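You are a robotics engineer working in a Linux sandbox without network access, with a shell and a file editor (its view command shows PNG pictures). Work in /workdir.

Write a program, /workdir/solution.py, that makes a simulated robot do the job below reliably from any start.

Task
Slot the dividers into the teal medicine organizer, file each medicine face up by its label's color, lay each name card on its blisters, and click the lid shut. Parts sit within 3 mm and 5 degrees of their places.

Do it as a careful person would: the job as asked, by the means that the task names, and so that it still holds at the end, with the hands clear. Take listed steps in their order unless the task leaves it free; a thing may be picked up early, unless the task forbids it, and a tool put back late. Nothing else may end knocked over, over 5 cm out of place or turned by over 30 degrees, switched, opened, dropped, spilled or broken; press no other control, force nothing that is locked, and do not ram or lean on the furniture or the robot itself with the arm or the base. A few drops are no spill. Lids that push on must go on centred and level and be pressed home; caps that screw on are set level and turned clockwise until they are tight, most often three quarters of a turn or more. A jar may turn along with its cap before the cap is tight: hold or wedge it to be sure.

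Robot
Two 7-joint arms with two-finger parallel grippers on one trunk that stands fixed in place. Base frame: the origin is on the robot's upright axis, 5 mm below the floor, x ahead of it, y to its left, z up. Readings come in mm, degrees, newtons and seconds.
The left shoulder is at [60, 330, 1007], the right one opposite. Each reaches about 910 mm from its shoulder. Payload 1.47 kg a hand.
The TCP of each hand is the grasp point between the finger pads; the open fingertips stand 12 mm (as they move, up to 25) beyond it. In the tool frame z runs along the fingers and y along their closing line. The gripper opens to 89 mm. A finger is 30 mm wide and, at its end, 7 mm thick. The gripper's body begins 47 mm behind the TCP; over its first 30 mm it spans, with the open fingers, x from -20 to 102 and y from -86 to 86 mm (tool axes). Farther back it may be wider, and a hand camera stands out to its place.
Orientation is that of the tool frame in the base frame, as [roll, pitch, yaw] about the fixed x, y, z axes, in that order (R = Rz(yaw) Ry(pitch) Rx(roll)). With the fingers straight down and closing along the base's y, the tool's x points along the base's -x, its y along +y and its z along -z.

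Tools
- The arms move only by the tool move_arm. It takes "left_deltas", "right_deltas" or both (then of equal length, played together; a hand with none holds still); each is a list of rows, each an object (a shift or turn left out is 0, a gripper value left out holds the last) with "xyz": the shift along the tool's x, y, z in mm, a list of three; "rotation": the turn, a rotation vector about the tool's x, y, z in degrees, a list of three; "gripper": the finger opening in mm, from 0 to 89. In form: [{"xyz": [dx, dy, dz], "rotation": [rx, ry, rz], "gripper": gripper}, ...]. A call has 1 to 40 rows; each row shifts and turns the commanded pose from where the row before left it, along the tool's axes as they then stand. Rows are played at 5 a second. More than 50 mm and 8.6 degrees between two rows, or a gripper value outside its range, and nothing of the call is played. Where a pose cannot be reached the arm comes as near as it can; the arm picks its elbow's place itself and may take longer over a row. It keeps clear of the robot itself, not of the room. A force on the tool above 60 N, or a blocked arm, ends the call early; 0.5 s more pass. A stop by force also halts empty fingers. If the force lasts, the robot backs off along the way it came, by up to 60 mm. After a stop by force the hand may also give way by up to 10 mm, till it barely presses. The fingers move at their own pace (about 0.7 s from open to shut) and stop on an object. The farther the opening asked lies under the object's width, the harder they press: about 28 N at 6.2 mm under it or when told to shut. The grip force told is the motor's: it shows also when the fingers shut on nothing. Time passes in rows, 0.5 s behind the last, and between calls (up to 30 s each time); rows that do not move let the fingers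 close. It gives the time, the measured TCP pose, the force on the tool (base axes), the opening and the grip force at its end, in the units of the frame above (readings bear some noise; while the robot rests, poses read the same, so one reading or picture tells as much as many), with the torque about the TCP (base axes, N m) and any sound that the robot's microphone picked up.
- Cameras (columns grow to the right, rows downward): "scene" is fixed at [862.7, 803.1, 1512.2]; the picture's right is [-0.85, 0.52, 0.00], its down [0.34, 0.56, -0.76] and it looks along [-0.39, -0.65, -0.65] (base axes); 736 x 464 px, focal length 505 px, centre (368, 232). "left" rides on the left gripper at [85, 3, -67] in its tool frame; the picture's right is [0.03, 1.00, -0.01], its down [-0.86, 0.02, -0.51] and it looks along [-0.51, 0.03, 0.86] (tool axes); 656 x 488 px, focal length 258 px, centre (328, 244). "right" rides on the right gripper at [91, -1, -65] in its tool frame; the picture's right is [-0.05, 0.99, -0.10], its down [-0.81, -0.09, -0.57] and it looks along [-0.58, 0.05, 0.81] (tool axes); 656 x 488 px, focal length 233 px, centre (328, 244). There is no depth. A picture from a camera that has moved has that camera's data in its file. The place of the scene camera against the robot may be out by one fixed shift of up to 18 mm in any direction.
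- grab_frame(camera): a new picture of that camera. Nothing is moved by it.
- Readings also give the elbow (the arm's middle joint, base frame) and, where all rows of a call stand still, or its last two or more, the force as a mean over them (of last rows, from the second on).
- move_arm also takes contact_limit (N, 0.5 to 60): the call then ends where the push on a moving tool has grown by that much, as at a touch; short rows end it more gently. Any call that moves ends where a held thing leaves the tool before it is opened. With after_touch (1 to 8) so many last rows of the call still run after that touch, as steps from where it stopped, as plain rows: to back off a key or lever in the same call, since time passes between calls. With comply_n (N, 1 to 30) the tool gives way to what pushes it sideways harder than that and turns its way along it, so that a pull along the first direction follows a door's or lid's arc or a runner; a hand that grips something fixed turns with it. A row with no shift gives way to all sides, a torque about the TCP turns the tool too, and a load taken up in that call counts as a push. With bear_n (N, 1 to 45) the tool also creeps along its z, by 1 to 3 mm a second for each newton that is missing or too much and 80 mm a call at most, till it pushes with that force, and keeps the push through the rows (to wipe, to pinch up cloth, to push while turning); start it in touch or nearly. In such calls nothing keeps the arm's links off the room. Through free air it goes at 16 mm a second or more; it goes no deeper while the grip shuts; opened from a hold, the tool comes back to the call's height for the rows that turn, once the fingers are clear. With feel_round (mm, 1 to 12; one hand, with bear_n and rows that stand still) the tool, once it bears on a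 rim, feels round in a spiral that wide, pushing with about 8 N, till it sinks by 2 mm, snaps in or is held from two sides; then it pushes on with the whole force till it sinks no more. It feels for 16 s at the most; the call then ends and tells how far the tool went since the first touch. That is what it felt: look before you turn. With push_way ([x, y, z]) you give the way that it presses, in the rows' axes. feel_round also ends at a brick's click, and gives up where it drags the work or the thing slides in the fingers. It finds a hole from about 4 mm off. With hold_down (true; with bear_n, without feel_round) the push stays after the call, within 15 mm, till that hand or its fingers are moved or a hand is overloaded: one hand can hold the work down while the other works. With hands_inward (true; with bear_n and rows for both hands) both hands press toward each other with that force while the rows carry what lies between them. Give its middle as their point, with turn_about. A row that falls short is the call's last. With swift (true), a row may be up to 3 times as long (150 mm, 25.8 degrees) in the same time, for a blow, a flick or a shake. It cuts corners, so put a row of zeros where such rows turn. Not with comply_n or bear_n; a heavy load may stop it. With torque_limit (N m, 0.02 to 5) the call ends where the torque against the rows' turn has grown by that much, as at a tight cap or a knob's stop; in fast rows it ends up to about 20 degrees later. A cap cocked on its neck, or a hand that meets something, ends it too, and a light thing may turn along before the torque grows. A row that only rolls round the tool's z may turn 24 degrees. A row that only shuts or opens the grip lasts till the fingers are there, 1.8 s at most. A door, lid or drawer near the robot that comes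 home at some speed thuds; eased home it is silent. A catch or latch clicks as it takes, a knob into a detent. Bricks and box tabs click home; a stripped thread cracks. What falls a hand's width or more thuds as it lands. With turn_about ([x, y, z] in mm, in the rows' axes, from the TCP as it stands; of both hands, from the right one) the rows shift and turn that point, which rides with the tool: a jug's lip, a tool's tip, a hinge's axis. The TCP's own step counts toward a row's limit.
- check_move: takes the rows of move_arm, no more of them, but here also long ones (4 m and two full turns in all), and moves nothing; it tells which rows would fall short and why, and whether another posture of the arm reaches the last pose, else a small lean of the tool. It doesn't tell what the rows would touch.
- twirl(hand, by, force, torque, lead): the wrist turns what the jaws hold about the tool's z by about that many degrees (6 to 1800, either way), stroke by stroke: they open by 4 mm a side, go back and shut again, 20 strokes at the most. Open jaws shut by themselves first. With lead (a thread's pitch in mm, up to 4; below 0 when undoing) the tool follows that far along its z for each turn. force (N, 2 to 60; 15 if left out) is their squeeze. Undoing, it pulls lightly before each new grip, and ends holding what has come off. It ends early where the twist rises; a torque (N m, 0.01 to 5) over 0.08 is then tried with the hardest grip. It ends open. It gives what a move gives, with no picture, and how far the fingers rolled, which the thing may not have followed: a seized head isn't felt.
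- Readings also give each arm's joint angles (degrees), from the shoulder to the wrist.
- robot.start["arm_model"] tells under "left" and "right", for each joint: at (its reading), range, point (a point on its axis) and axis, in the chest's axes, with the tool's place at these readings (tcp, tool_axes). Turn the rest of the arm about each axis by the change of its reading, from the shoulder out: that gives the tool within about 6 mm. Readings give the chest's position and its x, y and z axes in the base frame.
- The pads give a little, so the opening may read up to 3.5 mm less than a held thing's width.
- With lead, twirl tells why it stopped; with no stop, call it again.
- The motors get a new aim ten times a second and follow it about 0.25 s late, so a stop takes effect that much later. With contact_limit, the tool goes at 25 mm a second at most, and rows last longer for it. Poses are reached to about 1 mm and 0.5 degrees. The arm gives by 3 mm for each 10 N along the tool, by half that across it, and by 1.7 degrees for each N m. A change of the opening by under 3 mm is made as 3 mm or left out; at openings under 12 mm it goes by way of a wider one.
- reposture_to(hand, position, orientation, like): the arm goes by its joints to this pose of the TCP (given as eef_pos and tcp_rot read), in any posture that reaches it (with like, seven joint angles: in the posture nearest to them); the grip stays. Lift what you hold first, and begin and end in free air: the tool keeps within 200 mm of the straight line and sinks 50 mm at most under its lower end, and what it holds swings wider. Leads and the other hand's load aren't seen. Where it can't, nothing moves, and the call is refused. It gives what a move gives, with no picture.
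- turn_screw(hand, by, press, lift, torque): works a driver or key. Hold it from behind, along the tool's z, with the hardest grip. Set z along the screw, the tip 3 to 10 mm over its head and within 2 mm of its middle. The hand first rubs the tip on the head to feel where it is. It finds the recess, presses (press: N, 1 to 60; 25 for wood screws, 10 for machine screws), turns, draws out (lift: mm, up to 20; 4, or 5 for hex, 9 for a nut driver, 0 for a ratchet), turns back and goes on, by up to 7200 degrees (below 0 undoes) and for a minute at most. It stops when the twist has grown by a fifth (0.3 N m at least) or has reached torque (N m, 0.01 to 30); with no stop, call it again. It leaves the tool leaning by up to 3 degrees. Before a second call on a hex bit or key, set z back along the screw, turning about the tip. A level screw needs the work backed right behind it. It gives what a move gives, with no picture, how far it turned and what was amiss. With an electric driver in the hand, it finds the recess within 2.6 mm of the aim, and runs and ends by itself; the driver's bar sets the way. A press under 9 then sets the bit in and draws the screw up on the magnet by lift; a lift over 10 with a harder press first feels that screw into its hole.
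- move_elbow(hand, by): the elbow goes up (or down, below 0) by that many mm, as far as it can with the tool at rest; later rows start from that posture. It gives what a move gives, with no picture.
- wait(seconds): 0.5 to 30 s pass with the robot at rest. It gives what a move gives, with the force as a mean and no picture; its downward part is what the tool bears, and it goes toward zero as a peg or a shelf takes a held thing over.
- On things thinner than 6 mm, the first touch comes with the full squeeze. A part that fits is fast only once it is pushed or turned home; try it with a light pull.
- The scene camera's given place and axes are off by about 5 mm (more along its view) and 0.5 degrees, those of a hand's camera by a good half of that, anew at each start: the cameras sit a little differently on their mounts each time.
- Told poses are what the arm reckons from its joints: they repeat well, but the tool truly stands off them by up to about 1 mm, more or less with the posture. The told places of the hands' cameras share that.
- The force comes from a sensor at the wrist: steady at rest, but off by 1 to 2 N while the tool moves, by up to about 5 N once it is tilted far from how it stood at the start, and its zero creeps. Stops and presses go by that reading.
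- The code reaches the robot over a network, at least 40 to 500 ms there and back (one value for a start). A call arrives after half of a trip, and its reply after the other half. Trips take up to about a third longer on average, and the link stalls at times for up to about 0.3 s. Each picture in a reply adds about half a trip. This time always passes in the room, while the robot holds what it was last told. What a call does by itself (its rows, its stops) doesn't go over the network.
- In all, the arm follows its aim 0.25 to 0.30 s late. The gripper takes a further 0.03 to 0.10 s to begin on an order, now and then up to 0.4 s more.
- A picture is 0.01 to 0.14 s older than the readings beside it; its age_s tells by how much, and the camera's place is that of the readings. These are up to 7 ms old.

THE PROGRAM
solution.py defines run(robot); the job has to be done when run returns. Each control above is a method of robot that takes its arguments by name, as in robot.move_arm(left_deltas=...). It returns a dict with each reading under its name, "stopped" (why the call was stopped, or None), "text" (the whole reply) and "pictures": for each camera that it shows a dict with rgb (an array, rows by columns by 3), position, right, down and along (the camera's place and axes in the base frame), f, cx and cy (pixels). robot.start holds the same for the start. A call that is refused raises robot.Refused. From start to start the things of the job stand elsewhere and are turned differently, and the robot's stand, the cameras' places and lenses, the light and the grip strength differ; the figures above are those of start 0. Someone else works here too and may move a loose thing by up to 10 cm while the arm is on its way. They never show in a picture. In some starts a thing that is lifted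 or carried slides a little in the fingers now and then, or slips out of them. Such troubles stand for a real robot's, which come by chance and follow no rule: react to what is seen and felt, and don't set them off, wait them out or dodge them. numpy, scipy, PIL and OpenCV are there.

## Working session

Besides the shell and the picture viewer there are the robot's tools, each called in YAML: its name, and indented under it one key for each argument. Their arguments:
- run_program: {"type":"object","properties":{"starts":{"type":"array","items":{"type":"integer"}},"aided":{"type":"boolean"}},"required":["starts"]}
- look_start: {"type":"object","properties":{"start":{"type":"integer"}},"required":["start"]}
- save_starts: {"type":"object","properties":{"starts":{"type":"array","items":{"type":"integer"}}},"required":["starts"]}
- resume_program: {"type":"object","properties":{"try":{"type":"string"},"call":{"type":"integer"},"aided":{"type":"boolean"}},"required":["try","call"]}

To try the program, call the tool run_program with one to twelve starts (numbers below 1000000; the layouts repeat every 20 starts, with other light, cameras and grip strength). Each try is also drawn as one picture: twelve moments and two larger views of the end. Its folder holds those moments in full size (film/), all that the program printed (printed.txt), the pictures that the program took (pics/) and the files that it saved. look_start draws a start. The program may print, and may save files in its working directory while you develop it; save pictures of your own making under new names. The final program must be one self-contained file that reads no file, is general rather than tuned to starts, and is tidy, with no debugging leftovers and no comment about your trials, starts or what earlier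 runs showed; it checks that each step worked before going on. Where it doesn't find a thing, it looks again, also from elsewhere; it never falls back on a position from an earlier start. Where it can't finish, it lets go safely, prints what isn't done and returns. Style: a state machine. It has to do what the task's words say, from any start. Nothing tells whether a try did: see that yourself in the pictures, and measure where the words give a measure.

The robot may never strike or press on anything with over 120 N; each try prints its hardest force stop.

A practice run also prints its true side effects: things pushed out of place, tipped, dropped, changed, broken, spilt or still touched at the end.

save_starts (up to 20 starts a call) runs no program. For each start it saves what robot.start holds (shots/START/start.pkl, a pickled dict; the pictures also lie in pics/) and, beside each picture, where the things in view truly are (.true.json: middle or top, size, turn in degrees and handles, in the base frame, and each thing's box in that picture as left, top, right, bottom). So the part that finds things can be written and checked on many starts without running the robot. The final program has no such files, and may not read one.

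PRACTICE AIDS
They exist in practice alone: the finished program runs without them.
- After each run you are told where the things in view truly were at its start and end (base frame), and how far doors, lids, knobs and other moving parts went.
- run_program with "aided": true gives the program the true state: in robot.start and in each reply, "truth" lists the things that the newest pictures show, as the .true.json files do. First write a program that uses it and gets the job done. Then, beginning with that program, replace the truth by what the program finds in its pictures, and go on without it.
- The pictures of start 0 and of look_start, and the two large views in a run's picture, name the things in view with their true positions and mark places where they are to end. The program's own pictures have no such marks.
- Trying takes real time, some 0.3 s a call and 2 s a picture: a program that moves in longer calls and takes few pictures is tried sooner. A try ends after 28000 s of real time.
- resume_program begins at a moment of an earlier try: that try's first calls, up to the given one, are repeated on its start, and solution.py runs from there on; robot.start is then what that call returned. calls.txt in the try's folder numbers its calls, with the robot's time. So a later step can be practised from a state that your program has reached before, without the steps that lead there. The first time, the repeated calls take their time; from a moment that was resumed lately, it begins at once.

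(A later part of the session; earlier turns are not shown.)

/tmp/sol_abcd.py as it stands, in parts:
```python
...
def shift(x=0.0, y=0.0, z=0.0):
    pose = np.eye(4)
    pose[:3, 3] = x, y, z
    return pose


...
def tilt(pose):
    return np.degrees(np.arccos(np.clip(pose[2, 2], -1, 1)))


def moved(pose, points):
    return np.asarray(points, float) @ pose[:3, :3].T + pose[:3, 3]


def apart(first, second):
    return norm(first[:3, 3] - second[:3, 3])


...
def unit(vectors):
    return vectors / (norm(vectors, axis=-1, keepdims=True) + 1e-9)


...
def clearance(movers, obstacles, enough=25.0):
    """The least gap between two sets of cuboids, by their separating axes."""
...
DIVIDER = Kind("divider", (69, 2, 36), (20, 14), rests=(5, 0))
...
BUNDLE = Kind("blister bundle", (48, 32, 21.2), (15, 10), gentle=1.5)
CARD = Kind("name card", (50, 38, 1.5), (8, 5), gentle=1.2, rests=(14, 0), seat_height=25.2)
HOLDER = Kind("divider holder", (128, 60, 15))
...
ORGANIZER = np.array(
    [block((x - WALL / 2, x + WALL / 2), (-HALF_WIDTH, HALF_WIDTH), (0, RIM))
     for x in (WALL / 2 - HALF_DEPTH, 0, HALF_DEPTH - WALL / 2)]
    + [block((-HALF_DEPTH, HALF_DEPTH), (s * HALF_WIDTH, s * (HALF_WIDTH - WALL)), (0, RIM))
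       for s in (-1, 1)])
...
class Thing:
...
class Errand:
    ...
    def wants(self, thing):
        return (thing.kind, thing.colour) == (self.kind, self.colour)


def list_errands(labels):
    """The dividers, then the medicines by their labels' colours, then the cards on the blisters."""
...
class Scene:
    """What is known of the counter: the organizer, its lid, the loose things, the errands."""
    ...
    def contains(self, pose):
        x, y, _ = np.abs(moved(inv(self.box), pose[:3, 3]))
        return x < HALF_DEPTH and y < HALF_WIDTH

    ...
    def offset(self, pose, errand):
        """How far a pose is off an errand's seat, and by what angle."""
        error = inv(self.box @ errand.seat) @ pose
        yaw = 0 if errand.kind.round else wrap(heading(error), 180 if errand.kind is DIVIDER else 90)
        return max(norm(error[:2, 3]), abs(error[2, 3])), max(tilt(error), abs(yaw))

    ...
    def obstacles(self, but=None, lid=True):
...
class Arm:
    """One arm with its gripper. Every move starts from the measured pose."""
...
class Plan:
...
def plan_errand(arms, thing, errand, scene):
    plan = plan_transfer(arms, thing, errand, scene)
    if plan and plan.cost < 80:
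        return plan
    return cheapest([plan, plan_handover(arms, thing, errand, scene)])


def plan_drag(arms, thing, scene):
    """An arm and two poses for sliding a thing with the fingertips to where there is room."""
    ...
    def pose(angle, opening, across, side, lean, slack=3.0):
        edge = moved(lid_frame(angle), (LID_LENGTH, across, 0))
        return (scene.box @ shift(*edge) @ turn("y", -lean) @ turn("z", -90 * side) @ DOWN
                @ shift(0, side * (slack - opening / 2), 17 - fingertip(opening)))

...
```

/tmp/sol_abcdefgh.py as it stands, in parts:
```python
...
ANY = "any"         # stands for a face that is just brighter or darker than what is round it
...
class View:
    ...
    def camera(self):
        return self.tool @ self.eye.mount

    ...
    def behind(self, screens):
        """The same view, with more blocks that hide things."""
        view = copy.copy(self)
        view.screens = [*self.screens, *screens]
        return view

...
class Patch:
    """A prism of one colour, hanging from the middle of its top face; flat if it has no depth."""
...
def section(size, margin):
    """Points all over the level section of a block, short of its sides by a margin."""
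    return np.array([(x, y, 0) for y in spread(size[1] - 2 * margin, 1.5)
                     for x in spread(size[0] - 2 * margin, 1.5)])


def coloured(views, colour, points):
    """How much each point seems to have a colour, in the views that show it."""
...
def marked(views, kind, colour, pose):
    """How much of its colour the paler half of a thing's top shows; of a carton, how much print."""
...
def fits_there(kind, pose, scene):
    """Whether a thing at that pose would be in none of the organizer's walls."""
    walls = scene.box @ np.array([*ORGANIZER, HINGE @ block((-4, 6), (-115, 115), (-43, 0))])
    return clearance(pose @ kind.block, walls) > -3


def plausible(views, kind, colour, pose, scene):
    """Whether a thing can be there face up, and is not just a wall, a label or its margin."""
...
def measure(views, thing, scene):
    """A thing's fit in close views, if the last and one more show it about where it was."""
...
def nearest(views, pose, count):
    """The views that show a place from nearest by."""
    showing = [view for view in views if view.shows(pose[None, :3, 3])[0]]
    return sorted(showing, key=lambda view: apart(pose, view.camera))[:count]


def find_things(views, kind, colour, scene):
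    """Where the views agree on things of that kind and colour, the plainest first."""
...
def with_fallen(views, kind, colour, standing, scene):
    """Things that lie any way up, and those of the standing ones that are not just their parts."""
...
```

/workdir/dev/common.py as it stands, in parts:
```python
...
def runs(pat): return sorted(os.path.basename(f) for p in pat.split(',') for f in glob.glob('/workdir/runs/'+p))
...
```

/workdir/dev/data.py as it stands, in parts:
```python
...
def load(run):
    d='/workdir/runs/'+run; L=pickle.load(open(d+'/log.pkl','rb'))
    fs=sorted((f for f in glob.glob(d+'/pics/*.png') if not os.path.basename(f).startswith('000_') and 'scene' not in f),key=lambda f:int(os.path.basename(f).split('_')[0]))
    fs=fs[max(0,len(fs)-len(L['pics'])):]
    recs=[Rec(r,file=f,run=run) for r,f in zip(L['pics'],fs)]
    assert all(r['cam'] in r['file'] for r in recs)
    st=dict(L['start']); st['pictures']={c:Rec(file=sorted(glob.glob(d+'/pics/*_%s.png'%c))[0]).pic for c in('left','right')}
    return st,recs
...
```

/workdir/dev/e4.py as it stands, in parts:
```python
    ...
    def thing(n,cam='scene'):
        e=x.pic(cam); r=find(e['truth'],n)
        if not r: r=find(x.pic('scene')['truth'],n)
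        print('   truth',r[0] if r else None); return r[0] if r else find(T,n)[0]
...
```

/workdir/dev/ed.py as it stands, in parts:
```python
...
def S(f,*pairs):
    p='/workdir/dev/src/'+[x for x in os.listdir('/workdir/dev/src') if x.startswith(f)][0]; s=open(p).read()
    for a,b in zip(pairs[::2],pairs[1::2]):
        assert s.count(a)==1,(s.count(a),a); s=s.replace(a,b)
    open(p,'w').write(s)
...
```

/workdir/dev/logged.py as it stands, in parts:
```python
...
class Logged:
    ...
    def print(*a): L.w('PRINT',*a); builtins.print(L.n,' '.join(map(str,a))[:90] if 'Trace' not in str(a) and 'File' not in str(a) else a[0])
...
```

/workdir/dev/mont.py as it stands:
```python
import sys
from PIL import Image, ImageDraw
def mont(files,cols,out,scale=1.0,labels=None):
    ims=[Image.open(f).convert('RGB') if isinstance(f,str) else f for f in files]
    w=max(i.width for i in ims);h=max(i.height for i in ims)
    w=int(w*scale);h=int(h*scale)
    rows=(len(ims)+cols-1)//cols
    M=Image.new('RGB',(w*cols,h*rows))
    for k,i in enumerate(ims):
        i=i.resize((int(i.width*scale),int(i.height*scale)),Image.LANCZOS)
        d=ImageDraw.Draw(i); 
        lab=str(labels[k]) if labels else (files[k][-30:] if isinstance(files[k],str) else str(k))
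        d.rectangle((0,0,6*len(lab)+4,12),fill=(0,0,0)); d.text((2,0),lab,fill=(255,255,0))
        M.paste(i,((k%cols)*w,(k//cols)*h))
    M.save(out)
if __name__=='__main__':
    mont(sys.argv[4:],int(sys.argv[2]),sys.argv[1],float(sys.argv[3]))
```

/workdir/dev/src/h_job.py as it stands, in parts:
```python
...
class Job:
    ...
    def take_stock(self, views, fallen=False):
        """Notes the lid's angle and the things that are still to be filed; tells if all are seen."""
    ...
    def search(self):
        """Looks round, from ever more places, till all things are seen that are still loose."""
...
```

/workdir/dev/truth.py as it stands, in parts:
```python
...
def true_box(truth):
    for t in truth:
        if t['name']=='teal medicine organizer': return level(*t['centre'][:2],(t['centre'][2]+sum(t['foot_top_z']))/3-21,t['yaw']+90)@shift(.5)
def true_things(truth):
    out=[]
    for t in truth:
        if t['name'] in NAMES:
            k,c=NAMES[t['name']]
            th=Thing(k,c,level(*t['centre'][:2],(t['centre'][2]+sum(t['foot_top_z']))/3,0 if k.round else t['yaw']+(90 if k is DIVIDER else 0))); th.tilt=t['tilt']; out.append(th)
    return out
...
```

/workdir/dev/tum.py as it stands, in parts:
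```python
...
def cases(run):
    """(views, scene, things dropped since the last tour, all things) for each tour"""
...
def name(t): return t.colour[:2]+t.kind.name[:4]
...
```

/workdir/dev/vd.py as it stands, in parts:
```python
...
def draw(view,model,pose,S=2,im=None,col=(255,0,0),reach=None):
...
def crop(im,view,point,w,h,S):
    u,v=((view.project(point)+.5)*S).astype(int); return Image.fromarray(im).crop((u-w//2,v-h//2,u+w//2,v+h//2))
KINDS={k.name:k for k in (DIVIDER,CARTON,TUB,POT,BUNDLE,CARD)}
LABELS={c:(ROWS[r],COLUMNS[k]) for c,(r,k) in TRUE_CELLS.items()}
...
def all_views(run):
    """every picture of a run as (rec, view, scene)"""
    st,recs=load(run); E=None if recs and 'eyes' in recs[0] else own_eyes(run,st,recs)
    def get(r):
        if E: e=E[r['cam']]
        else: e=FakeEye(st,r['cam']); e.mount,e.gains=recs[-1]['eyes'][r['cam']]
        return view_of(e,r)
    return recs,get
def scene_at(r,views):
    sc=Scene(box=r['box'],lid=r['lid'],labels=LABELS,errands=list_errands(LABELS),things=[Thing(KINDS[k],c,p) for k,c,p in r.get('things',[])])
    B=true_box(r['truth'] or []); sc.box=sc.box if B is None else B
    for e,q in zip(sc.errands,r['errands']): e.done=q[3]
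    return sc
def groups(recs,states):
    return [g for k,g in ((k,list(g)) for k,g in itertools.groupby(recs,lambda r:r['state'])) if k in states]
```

```bash
cd /workdir/dev; cat common.py | head -40; sed -n '/^def find_fallen/,$p' ../tmp/src_1800/g_fallen.py; sed -n '/^def measure_fallen/,/^def find_fallen/p' ../tmp/src_1800/g_fallen.py; ls ../runs | tr '\n' ' '
```

```text
import sys,re,glob,os,pickle,json,time,types; sys.path.insert(0,'/workdir/dev')
import build,data
from PIL import Image
from mont import mont
sol=build.module(os.environ.get('PARTS','abcdefgh')); globals().update({k:v for k,v in sol.__dict__.items() if k[0]!='_'}); exec(open('/workdir/dev/truth.py').read())
def runs(pat): return sorted(os.path.basename(f) for p in pat.split(',') for f in glob.glob('/workdir/runs/'+p))
np.set_printoptions(precision=2,suppress=True,linewidth=200)
def find_fallen(views, kind, colour, scene):
    """Where things of that kind and colour lie other than upright, the plainest first."""
    fits = [measure_fallen(near, Thing(kind, colour, guess), scene)
            for guess in fallen_guesses(views, kind, "blank", scene) if (near := nearest(views, guess, 5))]
    things = []
    for fit in sorted(filter(None, fits), key=lambda fit: -fit.rating):
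        if fit.rating > 0.28 and all(apart(fit.pose, thing.pose) > 45 for thing in things):
            things.append(Thing(kind, colour, fit.pose))
    return [thing for thing in things if thing.fallen]


def with_fallen(views, standing, scene):
    """The fallen dividers, and those of the standing ones that are not just their edges."""
    screens = [*scene.box @ scene.contents(), *(t.pose @ swollen(DIVIDER.block, 1) for t in standing)]
    fallen = find_fallen([view.behind(screens) for view in views], DIVIDER, "white", scene)
    plates = np.reshape([thing.block for thing in fallen], (-1, 4, 4))
    return fallen + [thing for thing in standing
                     if clearance(thing.pose @ block((-9, 9), (-1, 1), (8, 14)), plates) > 2]


def measure_fallen(views, thing, scene):
    """Fits a fallen thing freely, lays it level if it nearly is, and tells its top from its bottom."""
    kind, model = thing.kind, body_model(thing.kind, thing.colour)
    pose = refine(views, model, thing.pose, rise=30, lean=30, reaches=(8, 6, 4, 2.5)).pose
    axis = np.abs(pose[2, :3]).argmax()
    if abs(pose[2, axis]) > np.cos(np.radians(6)):
        levelling = spin(np.degrees(np.cross(pose[:3, axis], (0, 0, np.sign(pose[2, axis])))))
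        pose[:3, :3] = levelling[:3, :3] @ pose[:3, :3]
        pose = refine(views, model, pose, rise=30, reaches=(4, 2.5)).pose
        rests = (FLOOR, RIM) if scene.contains(pose) else (0, HOLDER.size[2])
        gap = min((scene.counter + rest + kind.size[axis] / 2 - pose[2, 3] for rest in rests), key=abs)
        pose = refine(views, model, shift(z=gap * (abs(gap) < 4)) @ pose, reaches=(4, 2.5)).pose
    fit = vetted(views, model, pose)
    fill = blankness(views, pose)
    if fit.share < 0.68 or fit.count < 60 or fill < 0.5:
        return None
    return replace(fit, pose=pose @ turn("x", 180 * (squareness(views, pose) < 0)),
                   rating=refine(views, model, pose, reaches=(2.5,)).share * fill ** 2)


def find_fallen(views, kind, colour, scene):
002_start0 004_start9 005_start19 005_start4 006_start19 006_start8 007_start0 007_start2 007_start9 008_start101 008_start103 008_start104 008_start105 008_start106 008_start107 008_start108 008_start110 008_start112 008_start115 008_start117 008_start119 009_start111 009_start113 009_start114 009_start116 009_start118 009_start120 010_start114 011_start201 011_start202 011_start204 011_start206 011_start209 011_start213 012_start103 012_start114 012_start118 012_start301 012_start302 012_start304 013_start103 014_start103 015_start304 016_start305 016_start306 016_start307 016_start308 016_start309 016_start310 017_start305 018_start306 018_start307 018_start308 018_start309 018_start310 019_start307 020_start309 021_start309 022_start309 023_start309 024_start308 024_start309 024_start311 024_start312 024_start313 024_start314 025_start415 025_start416 027_start415 027_start420 027_start421 027_start422 027_start423 027_start424 027_start425 027_start426 027_start427 027_start428 027_start429 027_start430 028_start432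 028_start439 028_start442 028_start444 029_start521 029_start523 029_start525 029_start527 029_start528 029_start531 029_start534 029_start537 030_start600 030_start601 030_start602 030_start603 030_start604 030_start605 030_start606 030_start607 030_start608 030_start609 030_start610 030_start611 
```

```bash
cd /workdir/dev; cat build.py; cat truth.py; cat > t_fdiv.py <<'EOF'
"""dividers through find_things + with_fallen in every search tour with truth; OLD=1 for the backup"""
import os; os.environ['OMP_NUM_THREADS']='1'
from vd import *
from multiprocessing import Pool
cv2.setNumThreads(1)
def tours(run):
    recs,get=all_views(run)
    return [g[:12] for g in groups(recs,('search',)) if len(g)>=12 and all(r['truth'] for r in g[:12])],get
def one(a):
    run,i=a; G,get=tours(run); g=G[i]; V=[get(r) for r in g]; sc=scene_at(g[-1],V); U=[]
    B=[b for r in g if (b:=true_box(r['truth'])) is not None]; sc.box=B[-1]
    for t in sum((true_things(r['truth']) for r in g[::-1]),[]):
        if t.kind is DIVIDER and all(apart(t.pose,u.pose)>4 for u in U): U.append(t)
    E=[e for e in sc.errands if e.kind is DIVIDER]; n=sum(not e.done for e in E)
    if not n: return ''
    U=[u for u in U if all(sc.offset(u.pose,e)[0]>10 for e in E if e.done)]
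    V=[v.behind(sc.box@ORGANIZER) for v in V]; t0=time.time()
    L=[t for t in find_things(V,DIVIDER,'white',sc) if all(sc.offset(t.pose,e)[0]>10 for e in E if e.done)][:n]
    F=(with_fallen(V,L,sc) if os.environ.get('OLD') else with_fallen(V,DIVIDER,'white',L,sc))[:n]
    o=[]
    for u in U:
        f=min(F,key=lambda f:apart(f.pose,u.pose),default=None)
        if f is None or apart(f.pose,u.pose)>10: o.append('MISS t%d'%u.tilt)
        else:
            F.remove(f)
            if u.tilt>10 or apart(f.pose,u.pose)>4 or f.fallen: o.append('t%d/%d d%.0f'%(u.tilt,tilt(f.pose),apart(f.pose,u.pose)))
    o+=['PHANTOM t%d'%tilt(f.pose) for f in F]
    return '%s.%d %s (%.0fs)'%(run[1:3]+run[9:],i,', '.join(o),time.time()-t0)
def jobs(run): return [(run,i) for i in range(min(3,len(tours(run)[0])))]
if __name__=='__main__':
    P=Pool(2); J=sum(P.map(jobs,runs(sys.argv[1])),[]); print(len(J),flush=True); print(' | '.join(filter(None,P.map(one,J,1))))
EOF
(timeout 3000 python3 t_fdiv.py '011_*,018_*,024_*' > ../tmp/fdiv_new.out 2>&1 &) ; sleep 60; cat ../tmp/fdiv_new.out
```

```text
import sys,glob
def source(parts):
    return ''.join(open(f).read() for f in sorted(glob.glob('/workdir/dev/src/*.py')) if f.split('/')[-1][0] in parts)
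def module(parts='abcdefgh'):
    import types
    m=types.ModuleType('sol'); sys.modules['sol']=m
    s=source(parts); open('/tmp/sol_%s.py'%parts,'w').write(s)
    exec(compile(s,'/tmp/sol_%s.py'%parts,'exec'),m.__dict__); return m
if __name__=='__main__':
    s=source(sys.argv[1]).rstrip()+'\n'
    for f in sys.argv[2:]: s+='\n\n'+open(f).read()
    compile(s,'s','exec'); open('/workdir/solution.py','w').write(s); print(s.count('\n'),'lines')
NAMES={'divider holder':(HOLDER,'wood'),'white divider':(DIVIDER,'white'),'cold and cough carton':(CARTON,'red'),'antacid tub':(TUB,'purple'),'lip gel pot':(POT,'yellow'),
 'blue blister bundle':(BUNDLE,'blue'),'green blister bundle':(BUNDLE,'green'),'pink blister bundle':(BUNDLE,'pink'),
 'cramp relief card':(CARD,'blue'),'gas relief card':(CARD,'green'),'allergy relief card':(CARD,'pink')}
TRUE_CELLS={'pink':(0,0),'green':(0,1),'blue':(0,2),'yellow':(1,0),'purple':(1,1),'red':(1,2)}
def true_box(truth):
    for t in truth:
        if t['name']=='teal medicine organizer': return level(*t['centre'][:2],(t['centre'][2]+sum(t['foot_top_z']))/3-21,t['yaw']+90)@shift(.5)
def true_things(truth):
    out=[]
    for t in truth:
        if t['name'] in NAMES:
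            k,c=NAMES[t['name']]
            th=Thing(k,c,level(*t['centre'][:2],(t['centre'][2]+sum(t['foot_top_z']))/3,0 if k.round else t['yaw']+(90 if k is DIVIDER else 0))); th.tilt=t['tilt']; out.append(th)
    return out
def true_errands():
    E=[Errand(DIVIDER,'white',shift(x,y,FLOOR+18),0) for x in ROWS[::-1] for y in SLOTS[::-1]]
    for c,k in MEDICINES.items():
        r,col=TRUE_CELLS[c]; E.append(Errand(k,c,level(ROWS[r],COLUMNS[col],FLOOR+k.size[2]/2,-90),1))
    for c,k in MEDICINES.items():
        r,col=TRUE_CELLS[c]
        if k is BUNDLE: E.append(Errand(CARD,c,level(ROWS[r],COLUMNS[col],FLOOR+21.2+.75,-90),2))
    return E
41
```

```bash
cd /workdir/dev; sleep 570; cat ../tmp/fdiv_new.out
```

```text
41
```

```bash
cd /workdir/dev; while pgrep -f t_fdiv >/dev/null; do sleep 5; done; cat ../tmp/fdiv_new.out
```

```text
41
11201.0 t90/89 d1, t86/84 d1 (37s) | 11201.1 MISS t90, t89/89 d2, t90/90 d0, t86/87 d4 (33s) | 11202.0  (37s) | 11202.1 t90/105 d2, t57/55 d1 (34s) | 11202.2 t42/22 d3, t90/90 d0, MISS t65 (34s) | 11204.0 t90/89 d1 (43s) | 11204.1 t90/89 d1 (37s) | 11206.0 MISS t7, MISS t72 (39s) | 11206.1 MISS t7, MISS t72, t90/89 d1 (37s) | 11209.0 MISS t0 (39s) | 11213.0  (43s) | 18306.0 t90/89 d0 (43s) | 18306.1 t90/89 d0 (44s) | 18306.2 t90/89 d0, t0/0 d5 (40s) | 18307.0  (38s) | 18307.1 t90/89 d0 (35s) | 18307.2 t90/89 d1 (35s) | 18308.0 t90/90 d1 (41s) | 18308.1 t90/90 d1 (37s) | 18308.2 MISS t0, t90/90 d1, PHANTOM t89 (36s) | 18309.0 t90/90 d1 (48s) | 18309.1 t90/90 d1 (46s) | 18309.2 MISS t90 (44s) | 18310.0 t90/89 d1 (41s) | 18310.1 t90/90 d1 (43s) | 18310.2 t90/95 d2 (40s) | 24308.0 t90/90 d1 (38s) | 24308.1 t90/90 d1 (40s) | 24308.2 t102/103 d1 (35s) | 24309.0 MISS t90 (49s) | 24309.1 t90/89 d1, MISS t90 (45s) | 24309.2 t90/89 d1, MISS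 t90 (43s) | 24311.0 t90/99 d1 (37s) | 24312.0 t90/89 d1 (41s) | 24312.1 t90/89 d1 (36s) | 24313.0 t100/80 d1 (40s) | 24313.1 MISS t0, MISS t3, t90/90 d1 (38s) | 24313.2 MISS t0, MISS t0, t90/89 d1 (37s) | 24314.0 t90/89 d1 (36s) | 24314.1 MISS t7 (37s) | 24314.2 MISS t7, t11/0 d4 (36s)
```

```bash
cd /workdir/dev; sed -i "s#glob.glob('/workdir/dev/src/\*.py')#glob.glob(__import__('os').environ.get('SRC','/workdir/dev/src')+'/*.py')#" build.py; (OLD=1 SRC=/workdir/tmp/src_1800 timeout 3000 python3 t_fdiv.py '011_*,018_*,024_*' > ../tmp/fdiv_old.out 2>&1 &) ; sleep 575; cat ../tmp/fdiv_old.out
```

```text
41
```

```bash
cd /workdir/dev; for i in $(seq 112); do pgrep -f t_fdiv >/dev/null || break; sleep 5; done; cat ../tmp/fdiv_old.out
```

```text
41
11201.0 t90/89 d1, t86/84 d1 (35s) | 11201.1 MISS t90, t89/89 d2, t90/90 d0, t86/87 d4 (32s) | 11202.0  (36s) | 11202.1 t90/105 d2, t57/55 d1 (34s) | 11202.2 t42/22 d3, t90/90 d0, MISS t65 (31s) | 11204.0 t90/89 d1 (42s) | 11204.1 t90/89 d1 (35s) | 11206.0 MISS t7, MISS t72 (38s) | 11206.1 MISS t7, MISS t72, t90/89 d1 (36s) | 11209.0 MISS t0 (38s) | 11213.0  (40s) | 18306.0 t90/89 d0 (39s) | 18306.1 t90/89 d0 (40s) | 18306.2 t90/89 d0, t0/0 d5 (36s) | 18307.0  (36s) | 18307.1 t90/89 d0 (32s) | 18307.2 t90/89 d1 (32s) | 18308.0 t90/90 d1 (36s) | 18308.1 t90/90 d1 (33s) | 18308.2 MISS t0, t90/89 d1, PHANTOM t89 (32s) | 18309.0 t90/90 d1 (42s) | 18309.1 t90/90 d1 (41s) | 18309.2 MISS t90 (40s) | 18310.0 t90/89 d1 (38s) | 18310.1 t90/90 d1 (39s) | 18310.2 t90/95 d2 (36s) | 24308.0 t90/90 d1 (37s) | 24308.1 t90/90 d1 (41s) | 24308.2 t102/103 d1 (34s) | 24309.0 MISS t90 (46s) | 24309.1 t90/89 d1, MISS t90 (44s) | 24309.2 t90/89 d1, MISS t90 (42s) | 24311.0 t90/99 d1 (36s) | 24312.0 t90/89 d1 (39s) | 24312.1 t90/89 d1 (35s) | 24313.0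 t100/80 d1 (37s) | 24313.1 MISS t0, MISS t3, t90/90 d1 (34s) | 24313.2 MISS t0, MISS t0, t90/89 d1 (35s) | 24314.0 t90/89 d1 (32s) | 24314.1 MISS t7 (34s) | 24314.2 MISS t7, t11/0 d4 (34s)
```

```bash
cd /workdir/dev; cat t_meas.py; cat t_survey.py; time python3 t_meas.py '027_*,028_*' approach | tail -12
```

```text
import os; os.environ['OMP_NUM_THREADS']='1'
from vd import *
from multiprocessing import Pool
def one(run):
    out=[]
    try: recs,get=all_views(run)
    except Exception as e: return out
    for g in groups(recs,sys.argv[2].split(',')):
        g=g[:2]; r=g[-1]
        if len(g)<2 or not r['truth'] or tilt(r['thing'])>15: continue
        V=[get(q) for q in g]; sc=scene_at(r,V); k,c,seat,_=r['errands'][r['errand']]; k=KINDS[k]; t=target(r)
        if t is None: continue
        if r['state']=='check': th=Thing(k,c,sc.box@level(*seat[:3,3],round(heading(inv(sc.box)@t.pose)/90)*90)); V=[v.behind(sc.box@sc.contents()) for v in V]
        else:
            th=Thing(k,c,r['thing']); sc.things=[u for u in sc.things if apart(u.pose,th.pose)>1]; V=[v.behind(sc.obstacles(lid=False)) for v in V]
        f=measure(V,th,sc); there=apart(t.pose,th.pose)<10 and t.tilt<10
        out.append((run,r['n'],k.name,there,f and f.share,f and (inv(r['tool'])@f.pose-inv(r['tool'])@t.pose)[:3,3],f and (inv(t.pose)@f.pose)[:3,3]))
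    return out
cv2.setNumThreads(1)
R=sum(Pool(2).map(one,runs(sys.argv[1]),1),[])
for k in KINDS:
    A=[r for r in R if r[2]==k and r[3] and r[4]]
    if A: E=np.array([r[5] for r in A]); print(k,len(A),np.sort([r[4] for r in A])[:5],E.mean(0),E.std(0),np.abs(E).max(0))
for r in R:
    if (r[3] and not r[4]) or (r[4] and norm(r[5])>float((sys.argv+[3])[3])): print(r)
import os; os.environ['PARTS']='abcdef'; os.environ['OMP_NUM_THREADS']='1'
import sys; sys.path.insert(0,'/workdir/dev')
from vd import *
from multiprocessing import Pool
def one(run):
    ims=[]; lab=[]; out=[]; S=[]
    st,recs=data.load(run); E=eyes_of(run,st); R=[r for r in recs if r['state']=='survey']; B=true_box(R[0]['truth']); sc=Scene(box=B)
    V=[view_of(E[r['cam']],r).behind(B@ORGANIZER) for r in R]; T=sum((true_things(r['truth']) for r in R),[])
    for kind,colour in {(t.kind,t.colour) for t in T}:
        if kind is HOLDER:
            sc.things=find_things(V,DIVIDER,'white',sc)[:4]; h=find_holder(V,sc); u=[u for u in T if u.kind is HOLDER][0]
            if not h or apart(h.pose,u.pose)>3: out.append('%s holder %s'%(run[9:],h and round(apart(h.pose,u.pose))))
            continue
        if sys.argv[2:] and kind.name not in sys.argv[2]: continue
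        n=0; N=4 if kind is DIVIDER else 1
        for t in find_things(V,kind,colour,sc):
            u=min((u for u in T if (u.kind,u.colour)==(kind,colour)),key=lambda u:apart(u.pose,t.pose)); d=apart(u.pose,t.pose); a=0 if kind.round else abs(wrap(heading(inv(u.pose)@t.pose),180))
            S.append((kind.name,d<15,t.rating))
            if (d>4.5 or a>5) and n<N:
                v=nearest(V,t.pose@shift(z=kind.size[2]/2),1)[0]
                ims.append(crop(draw(v,thing_model(kind,colour),t.pose,reach=2.5),v,t.pose[:3,3],240,240,2)); lab.append('%s %s %.1f after %d'%(run[9:],kind.name[-6:],d,n))
            n+=d<15
        if n<N: out.append('%s %s %s %d'%(run[9:],kind.name,colour,n))
    return ims,lab,out,S
cv2.setNumThreads(1)
ims,lab,out,S=[sum(x,[]) for x in zip(*Pool(2).map(one,runs(sys.argv[1])))]
print('missed',out); print(lab)
for k in sorted({s[0] for s in S}): print(k,np.sort([s[2] for s in S if s[:2]==(k,True)])[:5],'false',np.sort([s[2] for s in S if s[:2]==(k,False)])[::-1][:8],sum(s[:2]==(k,False) for s in S))
if ims: mont(ims[:18],6,'/workdir/tmp/m.png',1,lab)
divider 65 [0.68 0.74 0.78 0.78 0.79] [ 0.32 -0.03 -0.  ] [0.8  0.67 0.02] [2.91 2.09 0.13]
carton 16 [0.39 0.47 0.49 0.52 0.53] [ 0.04 -0.01  0.03] [0.61 0.48 0.12] [1.24 1.18 0.4 ]
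tub 19 [0.59 0.61 0.63 0.63 0.64] [-0.1  -0.07 -0.  ] [0.74 0.46 0.01] [1.63 0.99 0.05]
pot 17 [0.4  0.41 0.43 0.49 0.54] [-0.3   0.22 -0.05] [0.53 0.62 0.26] [1.37 1.22 0.8 ]
blister bundle 50 [0.5  0.71 0.73 0.76 0.77] [-0.11 -0.05 -0.07] [0.7  0.64 0.16] [2.17 1.38 0.37]
name card 17 [0.61 0.69 0.71 0.73 0.74] [ 0.08 -0.13 -0.01] [0.98 0.56 1.06] [2.05 0.86 2.26]
('027_start420', 223, 'name card', True, np.float64(0.6857142857142857), array([-2.05, -0.68,  2.26]), array([-2.91,  0.69, -0.92]))
('027_start429', 50, 'divider', True, None, None, None)
real	0m18.620s
user	0m33.820s
sys	0m1.293s
```

```bash
cd /workdir/dev; python3 t_meas.py '027_*,028_*' check | tail -12; cat > t_stock.py <<'EOF'
"""survey's take_stock against what the logged run found; also approach/check measures that the run passed"""
import os; os.environ['OMP_NUM_THREADS']='1'
from vd import *
from multiprocessing import Pool
cv2.setNumThreads(1)
def one(run):
    recs,get=all_views(run); g=groups(recs,('survey',))[0]; nxt=recs[recs.index(g[-1])+1]
    j=Job.__new__(Job); j.scene=sc=Scene(box=g[-1]['box'],labels=LABELS,errands=list_errands(LABELS))
    sc.labels={c:tuple(s[:2,3]) for k,c,s,_ in nxt['errands'] if k!='divider'}; sc.errands=list_errands(sc.labels)
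    t0=time.time(); ok=j.take_stock([get(r) for r in g]); old=[Thing(KINDS[k],c,p) for k,c,p in nxt['things']]; o=[]
    for t in old:
        d=min([apart(t.pose,u.pose) for u in sc.things if (u.kind,u.colour)==(t.kind,t.colour)],default=999)
        if d>2.5: o.append('%s %s %.0f'%(t.colour,t.kind.name,d))
    return '%s %s %d/%d %s %.0fs'%(run[9:],ok,len(sc.things),len(old),o or '',time.time()-t0)
print(' | '.join(Pool(2).map(one,runs(sys.argv[1]),1)))
EOF
sed -i 's/nxt=recs\[recs.index(g\[-1\])+1\]/nxt=[r for r in recs if r["n"]>g[-1]["n"]][0]/' t_stock.py; time python3 t_stock.py '027_*,028_*,030_*'
```

```text
divider 64 [0.67 0.68 0.71 0.72 0.76] [ 0.23 -0.07 -0.01] [0.85 0.53 0.05] [2.93 1.93 0.39]
carton 16 [0.7  0.72 0.72 0.72 0.74] [ 0.17  0.03 -0.02] [0.66 0.57 0.1 ] [1.07 1.06 0.29]
tub 17 [0.58 0.58 0.58 0.59 0.6 ] [ 0.15 -0.17 -0.  ] [0.68 0.56 0.01] [1.66 1.52 0.02]
pot 16 [0.38 0.54 0.57 0.57 0.57] [0.19 0.29 0.04] [0.65 0.63 0.44] [1.66 1.68 0.81]
blister bundle 48 [0.55 0.76 0.76 0.77 0.77] [-0.41 -0.16 -0.06] [0.69 0.7  0.16] [1.64 2.17 0.33]
name card 17 [0.66 0.67 0.69 0.69 0.69] [-0.12 -0.1  -0.06] [0.91 0.66 0.35] [1.73 1.38 0.76]
415 False 13/13  39s | 420 True 14/14  32s | 421 True 14/14  32s | 422 True 14/14  33s | 423 True 14/14  36s | 424 True 13/14 ['white divider 6', 'white divider 6', 'white divider 6', 'white divider 25', 'wood divider holder 999'] 37s | 425 True 14/14  37s | 426 True 14/14  36s | 427 True 14/14  33s | 428 True 14/14 ['white divider 3', 'white divider 3', 'red carton 3'] 32s | 429 True 14/14  38s | 430 True 14/14  36s | 432 True 14/14 ['white divider 3', 'white divider 3', 'white divider 3', 'red carton 3', 'purple tub 3', 'yellow pot 3', 'blue blister bundle 3', 'green blister bundle 3', 'pink blister bundle 3', 'blue name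 card 3', 'green name card 3', 'pink name card 3', 'wood divider holder 3'] 35s | 439 True 13/14 ['white divider 3', 'blue name card 3', 'green name card 3', 'pink name card 3', 'wood divider holder 999'] 31s | 442 True 14/14 ['white divider 18', 'blue name card 3', 'wood divider holder 4'] 32s | 444 True 14/14  39s | 600 True 14/14 ['white divider 3'] 31s | 601 True 13/14 ['white divider 3', 'white divider 3', 'white divider 3', 'white divider 3', 'blue blister bundle 3', 'wood divider holder 999'] 32s | 602 True 14/14 ['white divider 3', 'white divider 4', 'white divider 3', 'red carton 3', 'purple tub 3', 'blue blister bundle 3', 'green blister bundle 3', 'pink blister bundle 3', 'blue name card 3', 'green name card 3', 'pink name card 3', 'wood divider holder 4'] 33s | 603 True 13/14 ['red carton 3', 'blue blister bundle 5', 'green name card 3', 'wood divider holder 999'] 31s | 604 True 13/14 ['white divider 7', 'pink blister bundle 3', 'wood divider holder 999'] 33s | 605 True 14/14  32s | 606 False 13/14 ['pink name card 999'] 39s | 607 True 14/14 ['white divider 4', 'white divider 4', 'white divider 4', 'red carton 4', 'purple tub 4', 'yellow pot 4', 'blue blister bundle 4', 'green blister bundle 4', 'blue name card 4', 'green name card 4', 'pink name card 4', 'wood divider holder 4'] 43s | 608 True 14/14 ['white divider 4', 'white divider 5', 'white divider 4', 'red carton 4', 'yellow pot 4', 'blue blister bundle 4', 'green blister bundle 4', 'blue name card 4', 'pink name card 4', 'wood divider holder 3'] 37s | 609 True 13/13 ['blue name card 3'] 33s | 610 True 13/14 ['red carton 4', 'purple tub 5', 'blue blister bundle 4', 'green blister bundle 4', 'pink blister bundle 4', 'wood divider holder 999'] 32s | 611 True 14/14 ['white divider 3', 'white divider 3', 'white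 divider 3', 'white divider 3', 'red carton 3', 'purple tub 3', 'yellow pot 4', 'blue blister bundle 3', 'green blister bundle 3', 'pink blister bundle 3', 'blue name card 3', 'green name card 3', 'pink name card 3', 'wood divider holder 3'] 28s
real	8m2.357s
user	15m50.337s
sys	0m5.776s
```

```bash
cd /workdir/dev; sed -i "s/Scene(box=g\[-1\]\['box'\]/Scene(box=nxt['box']/" t_stock.py; time python3 t_stock.py '027_start424,028_start439,028_start442,030_start601,030_start603,030_start604,030_start606,030_start610,027_start415,030_start609'
```

```text
415 False 13/13  39s | 424 True 14/14  36s | 439 True 14/14  32s | 442 True 14/14  34s | 601 True 14/14  34s | 603 True 14/14  35s | 604 True 14/14  35s | 606 False 13/14 ['pink name card 999'] 40s | 609 True 13/13  34s | 610 True 14/14  31s
real	3m0.232s
user	5m45.131s
sys	0m3.010s
```

```bash
cd /workdir/dev; cat > p9.py <<'EOF'
from tum import *
ims=[];lab=[]
for run,nm in (('525','piblis'),('527','blblis'),('534','piblis'),('527','grname'),('528','grname'),('531','blblis'),('525','grblis'),('537','blblis'),('523','blblis')):
    F=pickle.load(open('/workdir/tmp/tw_%s_%s.pkl'%(run,nm),'rb'))
    for V,sc,new,U in cases('029_start'+run):
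        for t in new:
            if name(t)==nm:
                p=F[0]
                for v in nearest(V,p,2):
                    ims.append(crop(draw(v,(thing_model if tilt(p)<10 else body_model)(t.kind,t.colour),p,2),v,p[:3,3],240,240,2)); lab.append('%s %s'%(run,nm))
mont(ims,6,'/workdir/tmp/m.png',1,lab)
EOF
python3 p9.py
```

```text
(no output)
```

View /workdir/tmp/m.png

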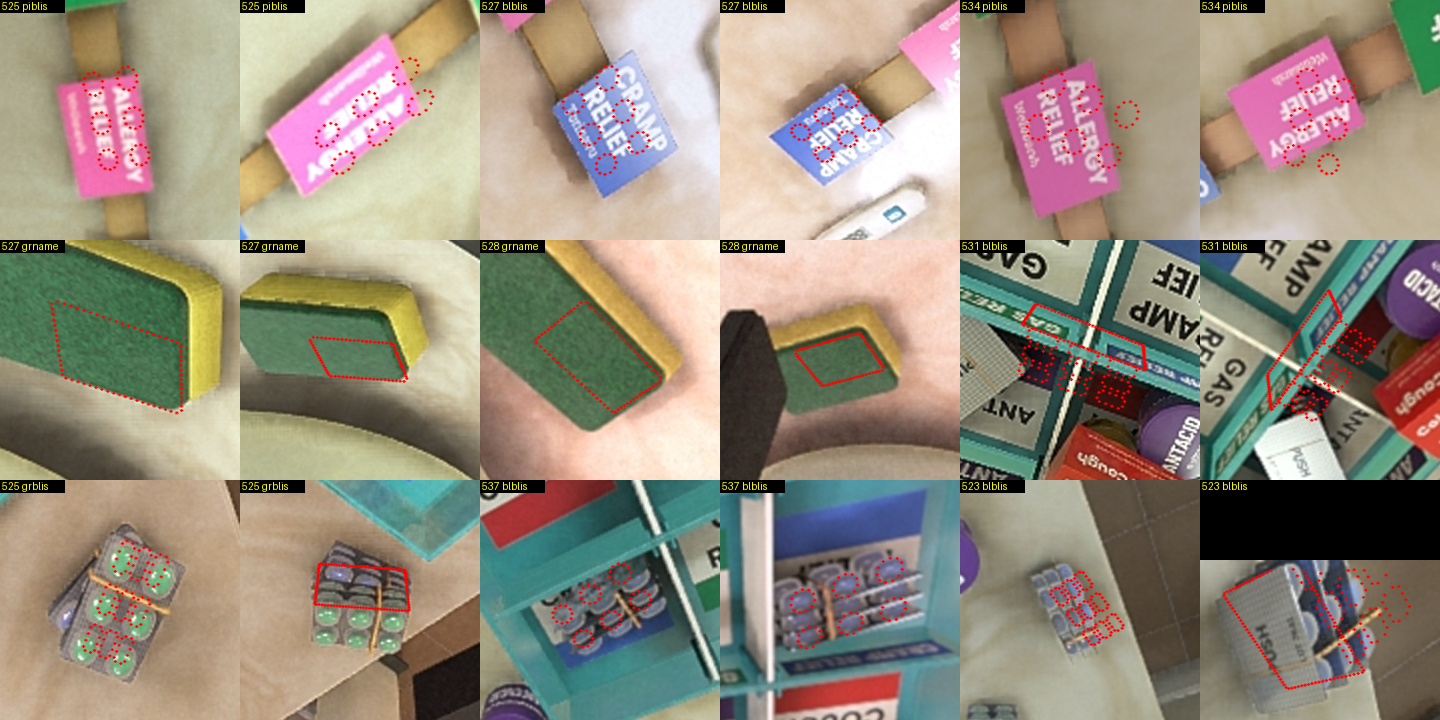

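```bash
cd /workdir/dev; cat > p10.py <<'EOF'
from tum import *
def stats(V,kind,colour,pose):
    top=pose@shift(z=kind.size[2]/2); F=[v for v in V if unit(moved(inv(pose),v.camera[:3,3]))[2]>0.3]
    ring=coloured(F,colour,moved(top,Patch(colour,top,np.add(kind.size,12)).points)).mean()
    return marked(V,kind,colour,pose),coloured(F,colour,moved(top,section(kind.size,3))).mean(),ring
def one(run):
    recs,get=all_views(run); out=[]
    for g in groups(recs,('survey','approach','check')):
        nx=[r for r in recs if r['n']>g[-1]['n']]; r=g[-1]
        if not nx: continue
        if r['state']=='survey':
            V=[get(q).behind(nx[0]['box']@ORGANIZER) for q in g]
            out+=[('survey',k,c,*stats(V,KINDS[k],c,p)) for k,c,p in nx[0]['things'] if KINDS[k] in(BUNDLE,CARD)]
        else:
            k,c,seat,_=r['errands'][r['errand']]
            if KINDS[k] not in(BUNDLE,CARD) or len(g)<2: continue
            V=[get(q) for q in g]; sc=scene_at(r,V); th=Thing(KINDS[k],c,r['thing']); sc.things=[u for u in sc.things if apart(u.pose,th.pose)>1 and (u.kind,u.colour)!=(th.kind,c)]
            V=[v.behind(sc.obstacles(lid=False)) for v in V]; f=measure(V,th,sc)
            if f: out.append((r['state'],k,c,*stats(V,th.kind,c,f.pose)))
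            else: out.append(('none',k,c,int(run[9:]),r['n'],0))
    return out
R=sum(Pool(2).map(one,runs('027_*,028_*,030_*'),1),[])
for key in sorted({r[:2] for r in R}):
    A=np.array([r[3:] for r in R if r[:2]==key]); print(key,len(A),*([A[:,:2].astype(int).tolist()] if key[0]=='none' else [np.sort(A,0)[[0,1,len(A)//2,-2,-1]].T.round(2).tolist()]))
for run,nm in (('525','piblis'),('527','blblis'),('534','piblis'),('527','grname'),('528','grname')):
    F=pickle.load(open('/workdir/tmp/tw_%s_%s.pkl'%(run,nm),'rb'))
    for V,sc,new,U in cases('029_start'+run):
        for t in new:
            if name(t)==nm: print(run,nm,np.round(stats(V,t.kind,t.colour,F[0]),2))
EOF
time python3 p10.py
```

```text
('approach', 'blister bundle') 89 [[0.22, 0.23, 0.29, 0.36, 0.39], [0.23, 0.24, 0.29, 0.36, 0.39], [0.0, 0.0, 0.0, 0.0, 0.1]]
('approach', 'name card') 53 [[0.12, 0.22, 0.61, 0.83, 0.86], [0.16, 0.25, 0.69, 0.83, 0.87], [0.0, 0.0, 0.0, 0.0, 0.02]]
('check', 'blister bundle') 85 [[0.17, 0.18, 0.28, 0.33, 0.34], [0.17, 0.19, 0.29, 0.34, 0.34], [0.02, 0.03, 0.07, 0.19, 0.19]]
('check', 'name card') 53 [[0.33, 0.42, 0.68, 0.81, 0.83], [0.44, 0.54, 0.73, 0.83, 0.85], [0.0, 0.0, 0.04, 0.18, 0.26]]
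('none', 'name card') 2 [[606, 229], [606, 262]]
('survey', 'blister bundle') 84 [[0.13, 0.14, 0.25, 0.35, 0.36], [0.14, 0.14, 0.25, 0.35, 0.36], [0.0, 0.0, 0.0, 0.02, 0.02]]
('survey', 'name card') 84 [[0.0, 0.07, 0.59, 0.83, 0.88], [0.12, 0.26, 0.66, 0.84, 0.88], [0.0, 0.0, 0.0, 0.01, 0.07]]
525 piblis [0.41 0.42 0.25]
527 blblis [0.61 0.7  0.05]
534 piblis [0.4  0.47 0.25]
527 grname [0.84 0.85 0.41]
528 grname [0.89 0.89 0.4 ]
real	0m28.310s
user	0m50.791s
sys	0m1.943s
```

```bash
cd /workdir/dev; cat ed.py; python3 - <<'EOF'
from ed import *
B('f_','def plausible(','def measure(','''def plausible(views, kind, colour, pose, scene):
    """Whether a thing can be there face up, and is not a wall, a label or part of another thing."""
    inside, local = scene.contains(pose), inv(scene.box) @ pose
    if not fits_there(kind, pose, scene):
        return False
    if kind is DIVIDER:
        return clearance(local, ORGANIZER) > 3 and not (inside and abs(local[1, 0]) > 0.5)
    marking = marked(views, kind, colour, pose)
    if kind not in (BUNDLE, CARD):
        return kind.round or marking > 0.025
    around = moved(pose @ shift(z=kind.size[2] / 2), border(kind.size, 6))
    if not inside and coloured(views, colour, around).mean() > 0.18:
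        return False
    return marking < 0.5 if kind is BUNDLE else marking > 0.3 or not inside


''')
S('f_','''def coloured(views''','''def border(size, margin):
    """Points all round the level section of a block, a margin off its sides."""
    return Patch(ANY, np.eye(4), np.add(size, 2 * margin), spacing=1).points


def coloured(views''')
S('g_','Patch(colour, frame, size + 3, spacing=1).points','border(size, 1.5)')
EOF
cat > t_tplan.py <<'EOF'
from tum import *
def one(run):
    out=[]
    for V,sc,new,U in cases(run):
        for t in new:
            f='/workdir/tmp/tw_%s_%s.pkl'%(run[9:],name(t))
            if not os.path.exists(f) or not re.search(sys.argv[1],'%s %s t%d'%(run[9:],name(t),t.tilt)): continue
            F=[p for p in pickle.load(open(f,'rb')) if apart(p,t.pose)<4]
            if not F: continue
            th=Thing(t.kind,t.colour,F[0]); sc.things=[u for u in U if u.kind is HOLDER]+[th]
            st,_=data.load(run); arms=[Arm(types.SimpleNamespace(start=st),n) for n in('left','right')]
            e=[e for e in sc.errands if e.wants(th)][0]; t0=time.time(); p=plan_errand(arms,th,e,sc)
            s='%s %s t%d (%d,%d,%d) '%(name(t)[2:],run[9:]+name(t)[:2],tilt(th.pose),*moved(inv(sc.box),th.pose[:3,3]))
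            if p: s+='c%d %s'%(p.cost,''.join(g.arm.name[0] for g in p.grips))
            else:
                try: a,(s0,s1)=plan_drag(arms,th,sc); th.pose=s1@inv(s0)@th.pose; p=plan_errand(arms,th,e,sc); s+='DRAG %d->'%apart(s0,s1)+('c%d %s'%(p.cost,''.join(g.arm.name[0] for g in p.grips)) if p else 'NONE')
                except Setback as x: s+='NO DRAG'
            out.append(s+' %.0fs'%(time.time()-t0))
    return out
if __name__=='__main__': print(' | '.join(sorted(sum(Pool(2).map(one,runs('029_*'),1),[]))))
EOF
time python3 t_tplan.py .
```

```text
def sub(p,*pairs):
    s=open(p).read()
    for a,b in zip(pairs[::2],pairs[1::2]):
        assert a in s,(p,a)
        s=s.replace(a,b)
    open(p,'w').write(s)
def between(p,a,b,new):
    s=open(p).read(); i=s.index(a); j=s.index(b,i+1) if b else len(s)
    open(p,'w').write(s[:i]+new+s[j:])
import os
def S(f,*pairs):
    p='/workdir/dev/src/'+[x for x in os.listdir('/workdir/dev/src') if x.startswith(f)][0]; s=open(p).read()
    for a,b in zip(pairs[::2],pairs[1::2]):
        assert s.count(a)==1,(s.count(a),a); s=s.replace(a,b)
    open(p,'w').write(s)
def B(f,a,b,new): between('/workdir/dev/src/'+[x for x in os.listdir('/workdir/dev/src') if x.startswith(f)][0],a,b,new)
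blis 521bl t89 (-22,78,20) DRAG 14->c62 lrl 5s | blis 521gr t0 (-50,72,14) DRAG 13->c21 l 4s | blis 521pi t0 (-11,228,10) c8 l 0s | blis 525pi t90 (82,323,16) c35 lr 2s | blis 527bl t90 (-5,193,16) c31 lr 2s | blis 527gr t179 (-48,320,10) c31 lr 2s | blis 527pi t0 (-46,-71,14) DRAG 17->c18 r 4s | blis 528bl t0 (4,275,10) c6 l 0s | blis 528gr t179 (42,81,14) DRAG 11->c48 rl 6s | blis 528pi t89 (-43,73,20) c71 lrl 4s | blis 531bl t90 (10,206,16) c31 lr 2s | blis 531pi t179 (30,-7,14) DRAG 9->c44 rl 6s | blis 534gr t0 (32,324,10) c10 l 0s | blis 534pi t179 (1,181,10) c31 lr 2s | blis 537gr t0 (-2,239,10) c7 l 0s | blis 537pi t0 (-45,-15,14) DRAG 17->c17 l 4s | cart 521re t0 (51,197,12) c26 l 0s | cart 523re t90 (48,69,31) c64 lr 2s | cart 525re t0 (-23,277,12) c25 l 0s | cart 527re t73 (44,168,13) c58 lr 2s | cart 528re t0 (-15,162,12) c26 l 1s | cart 531re t18 (52,67,43) c94 rlr 3s | cart 537re t0 (0,90,54) c25 l 1s | name 521gr t0 (2,-56,41) c24 l 1s | name 521pi t0 (37,-189,0) c46 r 1s | name 523bl t0 (5,-152,0) c47 l 1s | name 525bl t0 (40,-212,0) c47 l 1s | name 525gr t0 (98,-175,14) c22 l 1s | name 525pi t0 (21,-142,0) c46 l 1s | name 527bl t0 (49,-170,0) c49 r 1s | name 527gr t7 (-66,41,43) c54 r 1s | name 531pi t0 (-34,-82,4) DRAG 7->c126 lrl 6s | name 537pi t0 (-30,-80,4) DRAG 11->c47 l 4s | pot 523ye t0 (7,208,12) c5 l 0s | pot 525ye t90 (-15,81,21) DRAG 21->c32 lr 6s | pot 527ye t0 (46,55,16) c8 r 0s | pot 528ye t0 (41,-15,16) c22 l 2s | pot 534ye t0 (24,-12,16) DRAG 16->c14 l 6s | pot 537ye t0 (42,-6,16) DRAG 9->c11 l 6s | tub 523pu t0 (37,3,20) c32 l 2s | tub 525pu t179 (41,202,16) c41 lr 2s | tub 527pu t90 (28,88,23) DRAG 14->c39 lr 7s | tub 528pu t89 (26,12,23) DRAG 15->c36 lr 7s | tub 531pu t0 (26,84,20) DRAG 32->c8 l 6s | tub 537pu t0 (-67,144,16) c7 l 0s
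real	1m3.354s
user	1m58.329s
sys	0m0.438s
```

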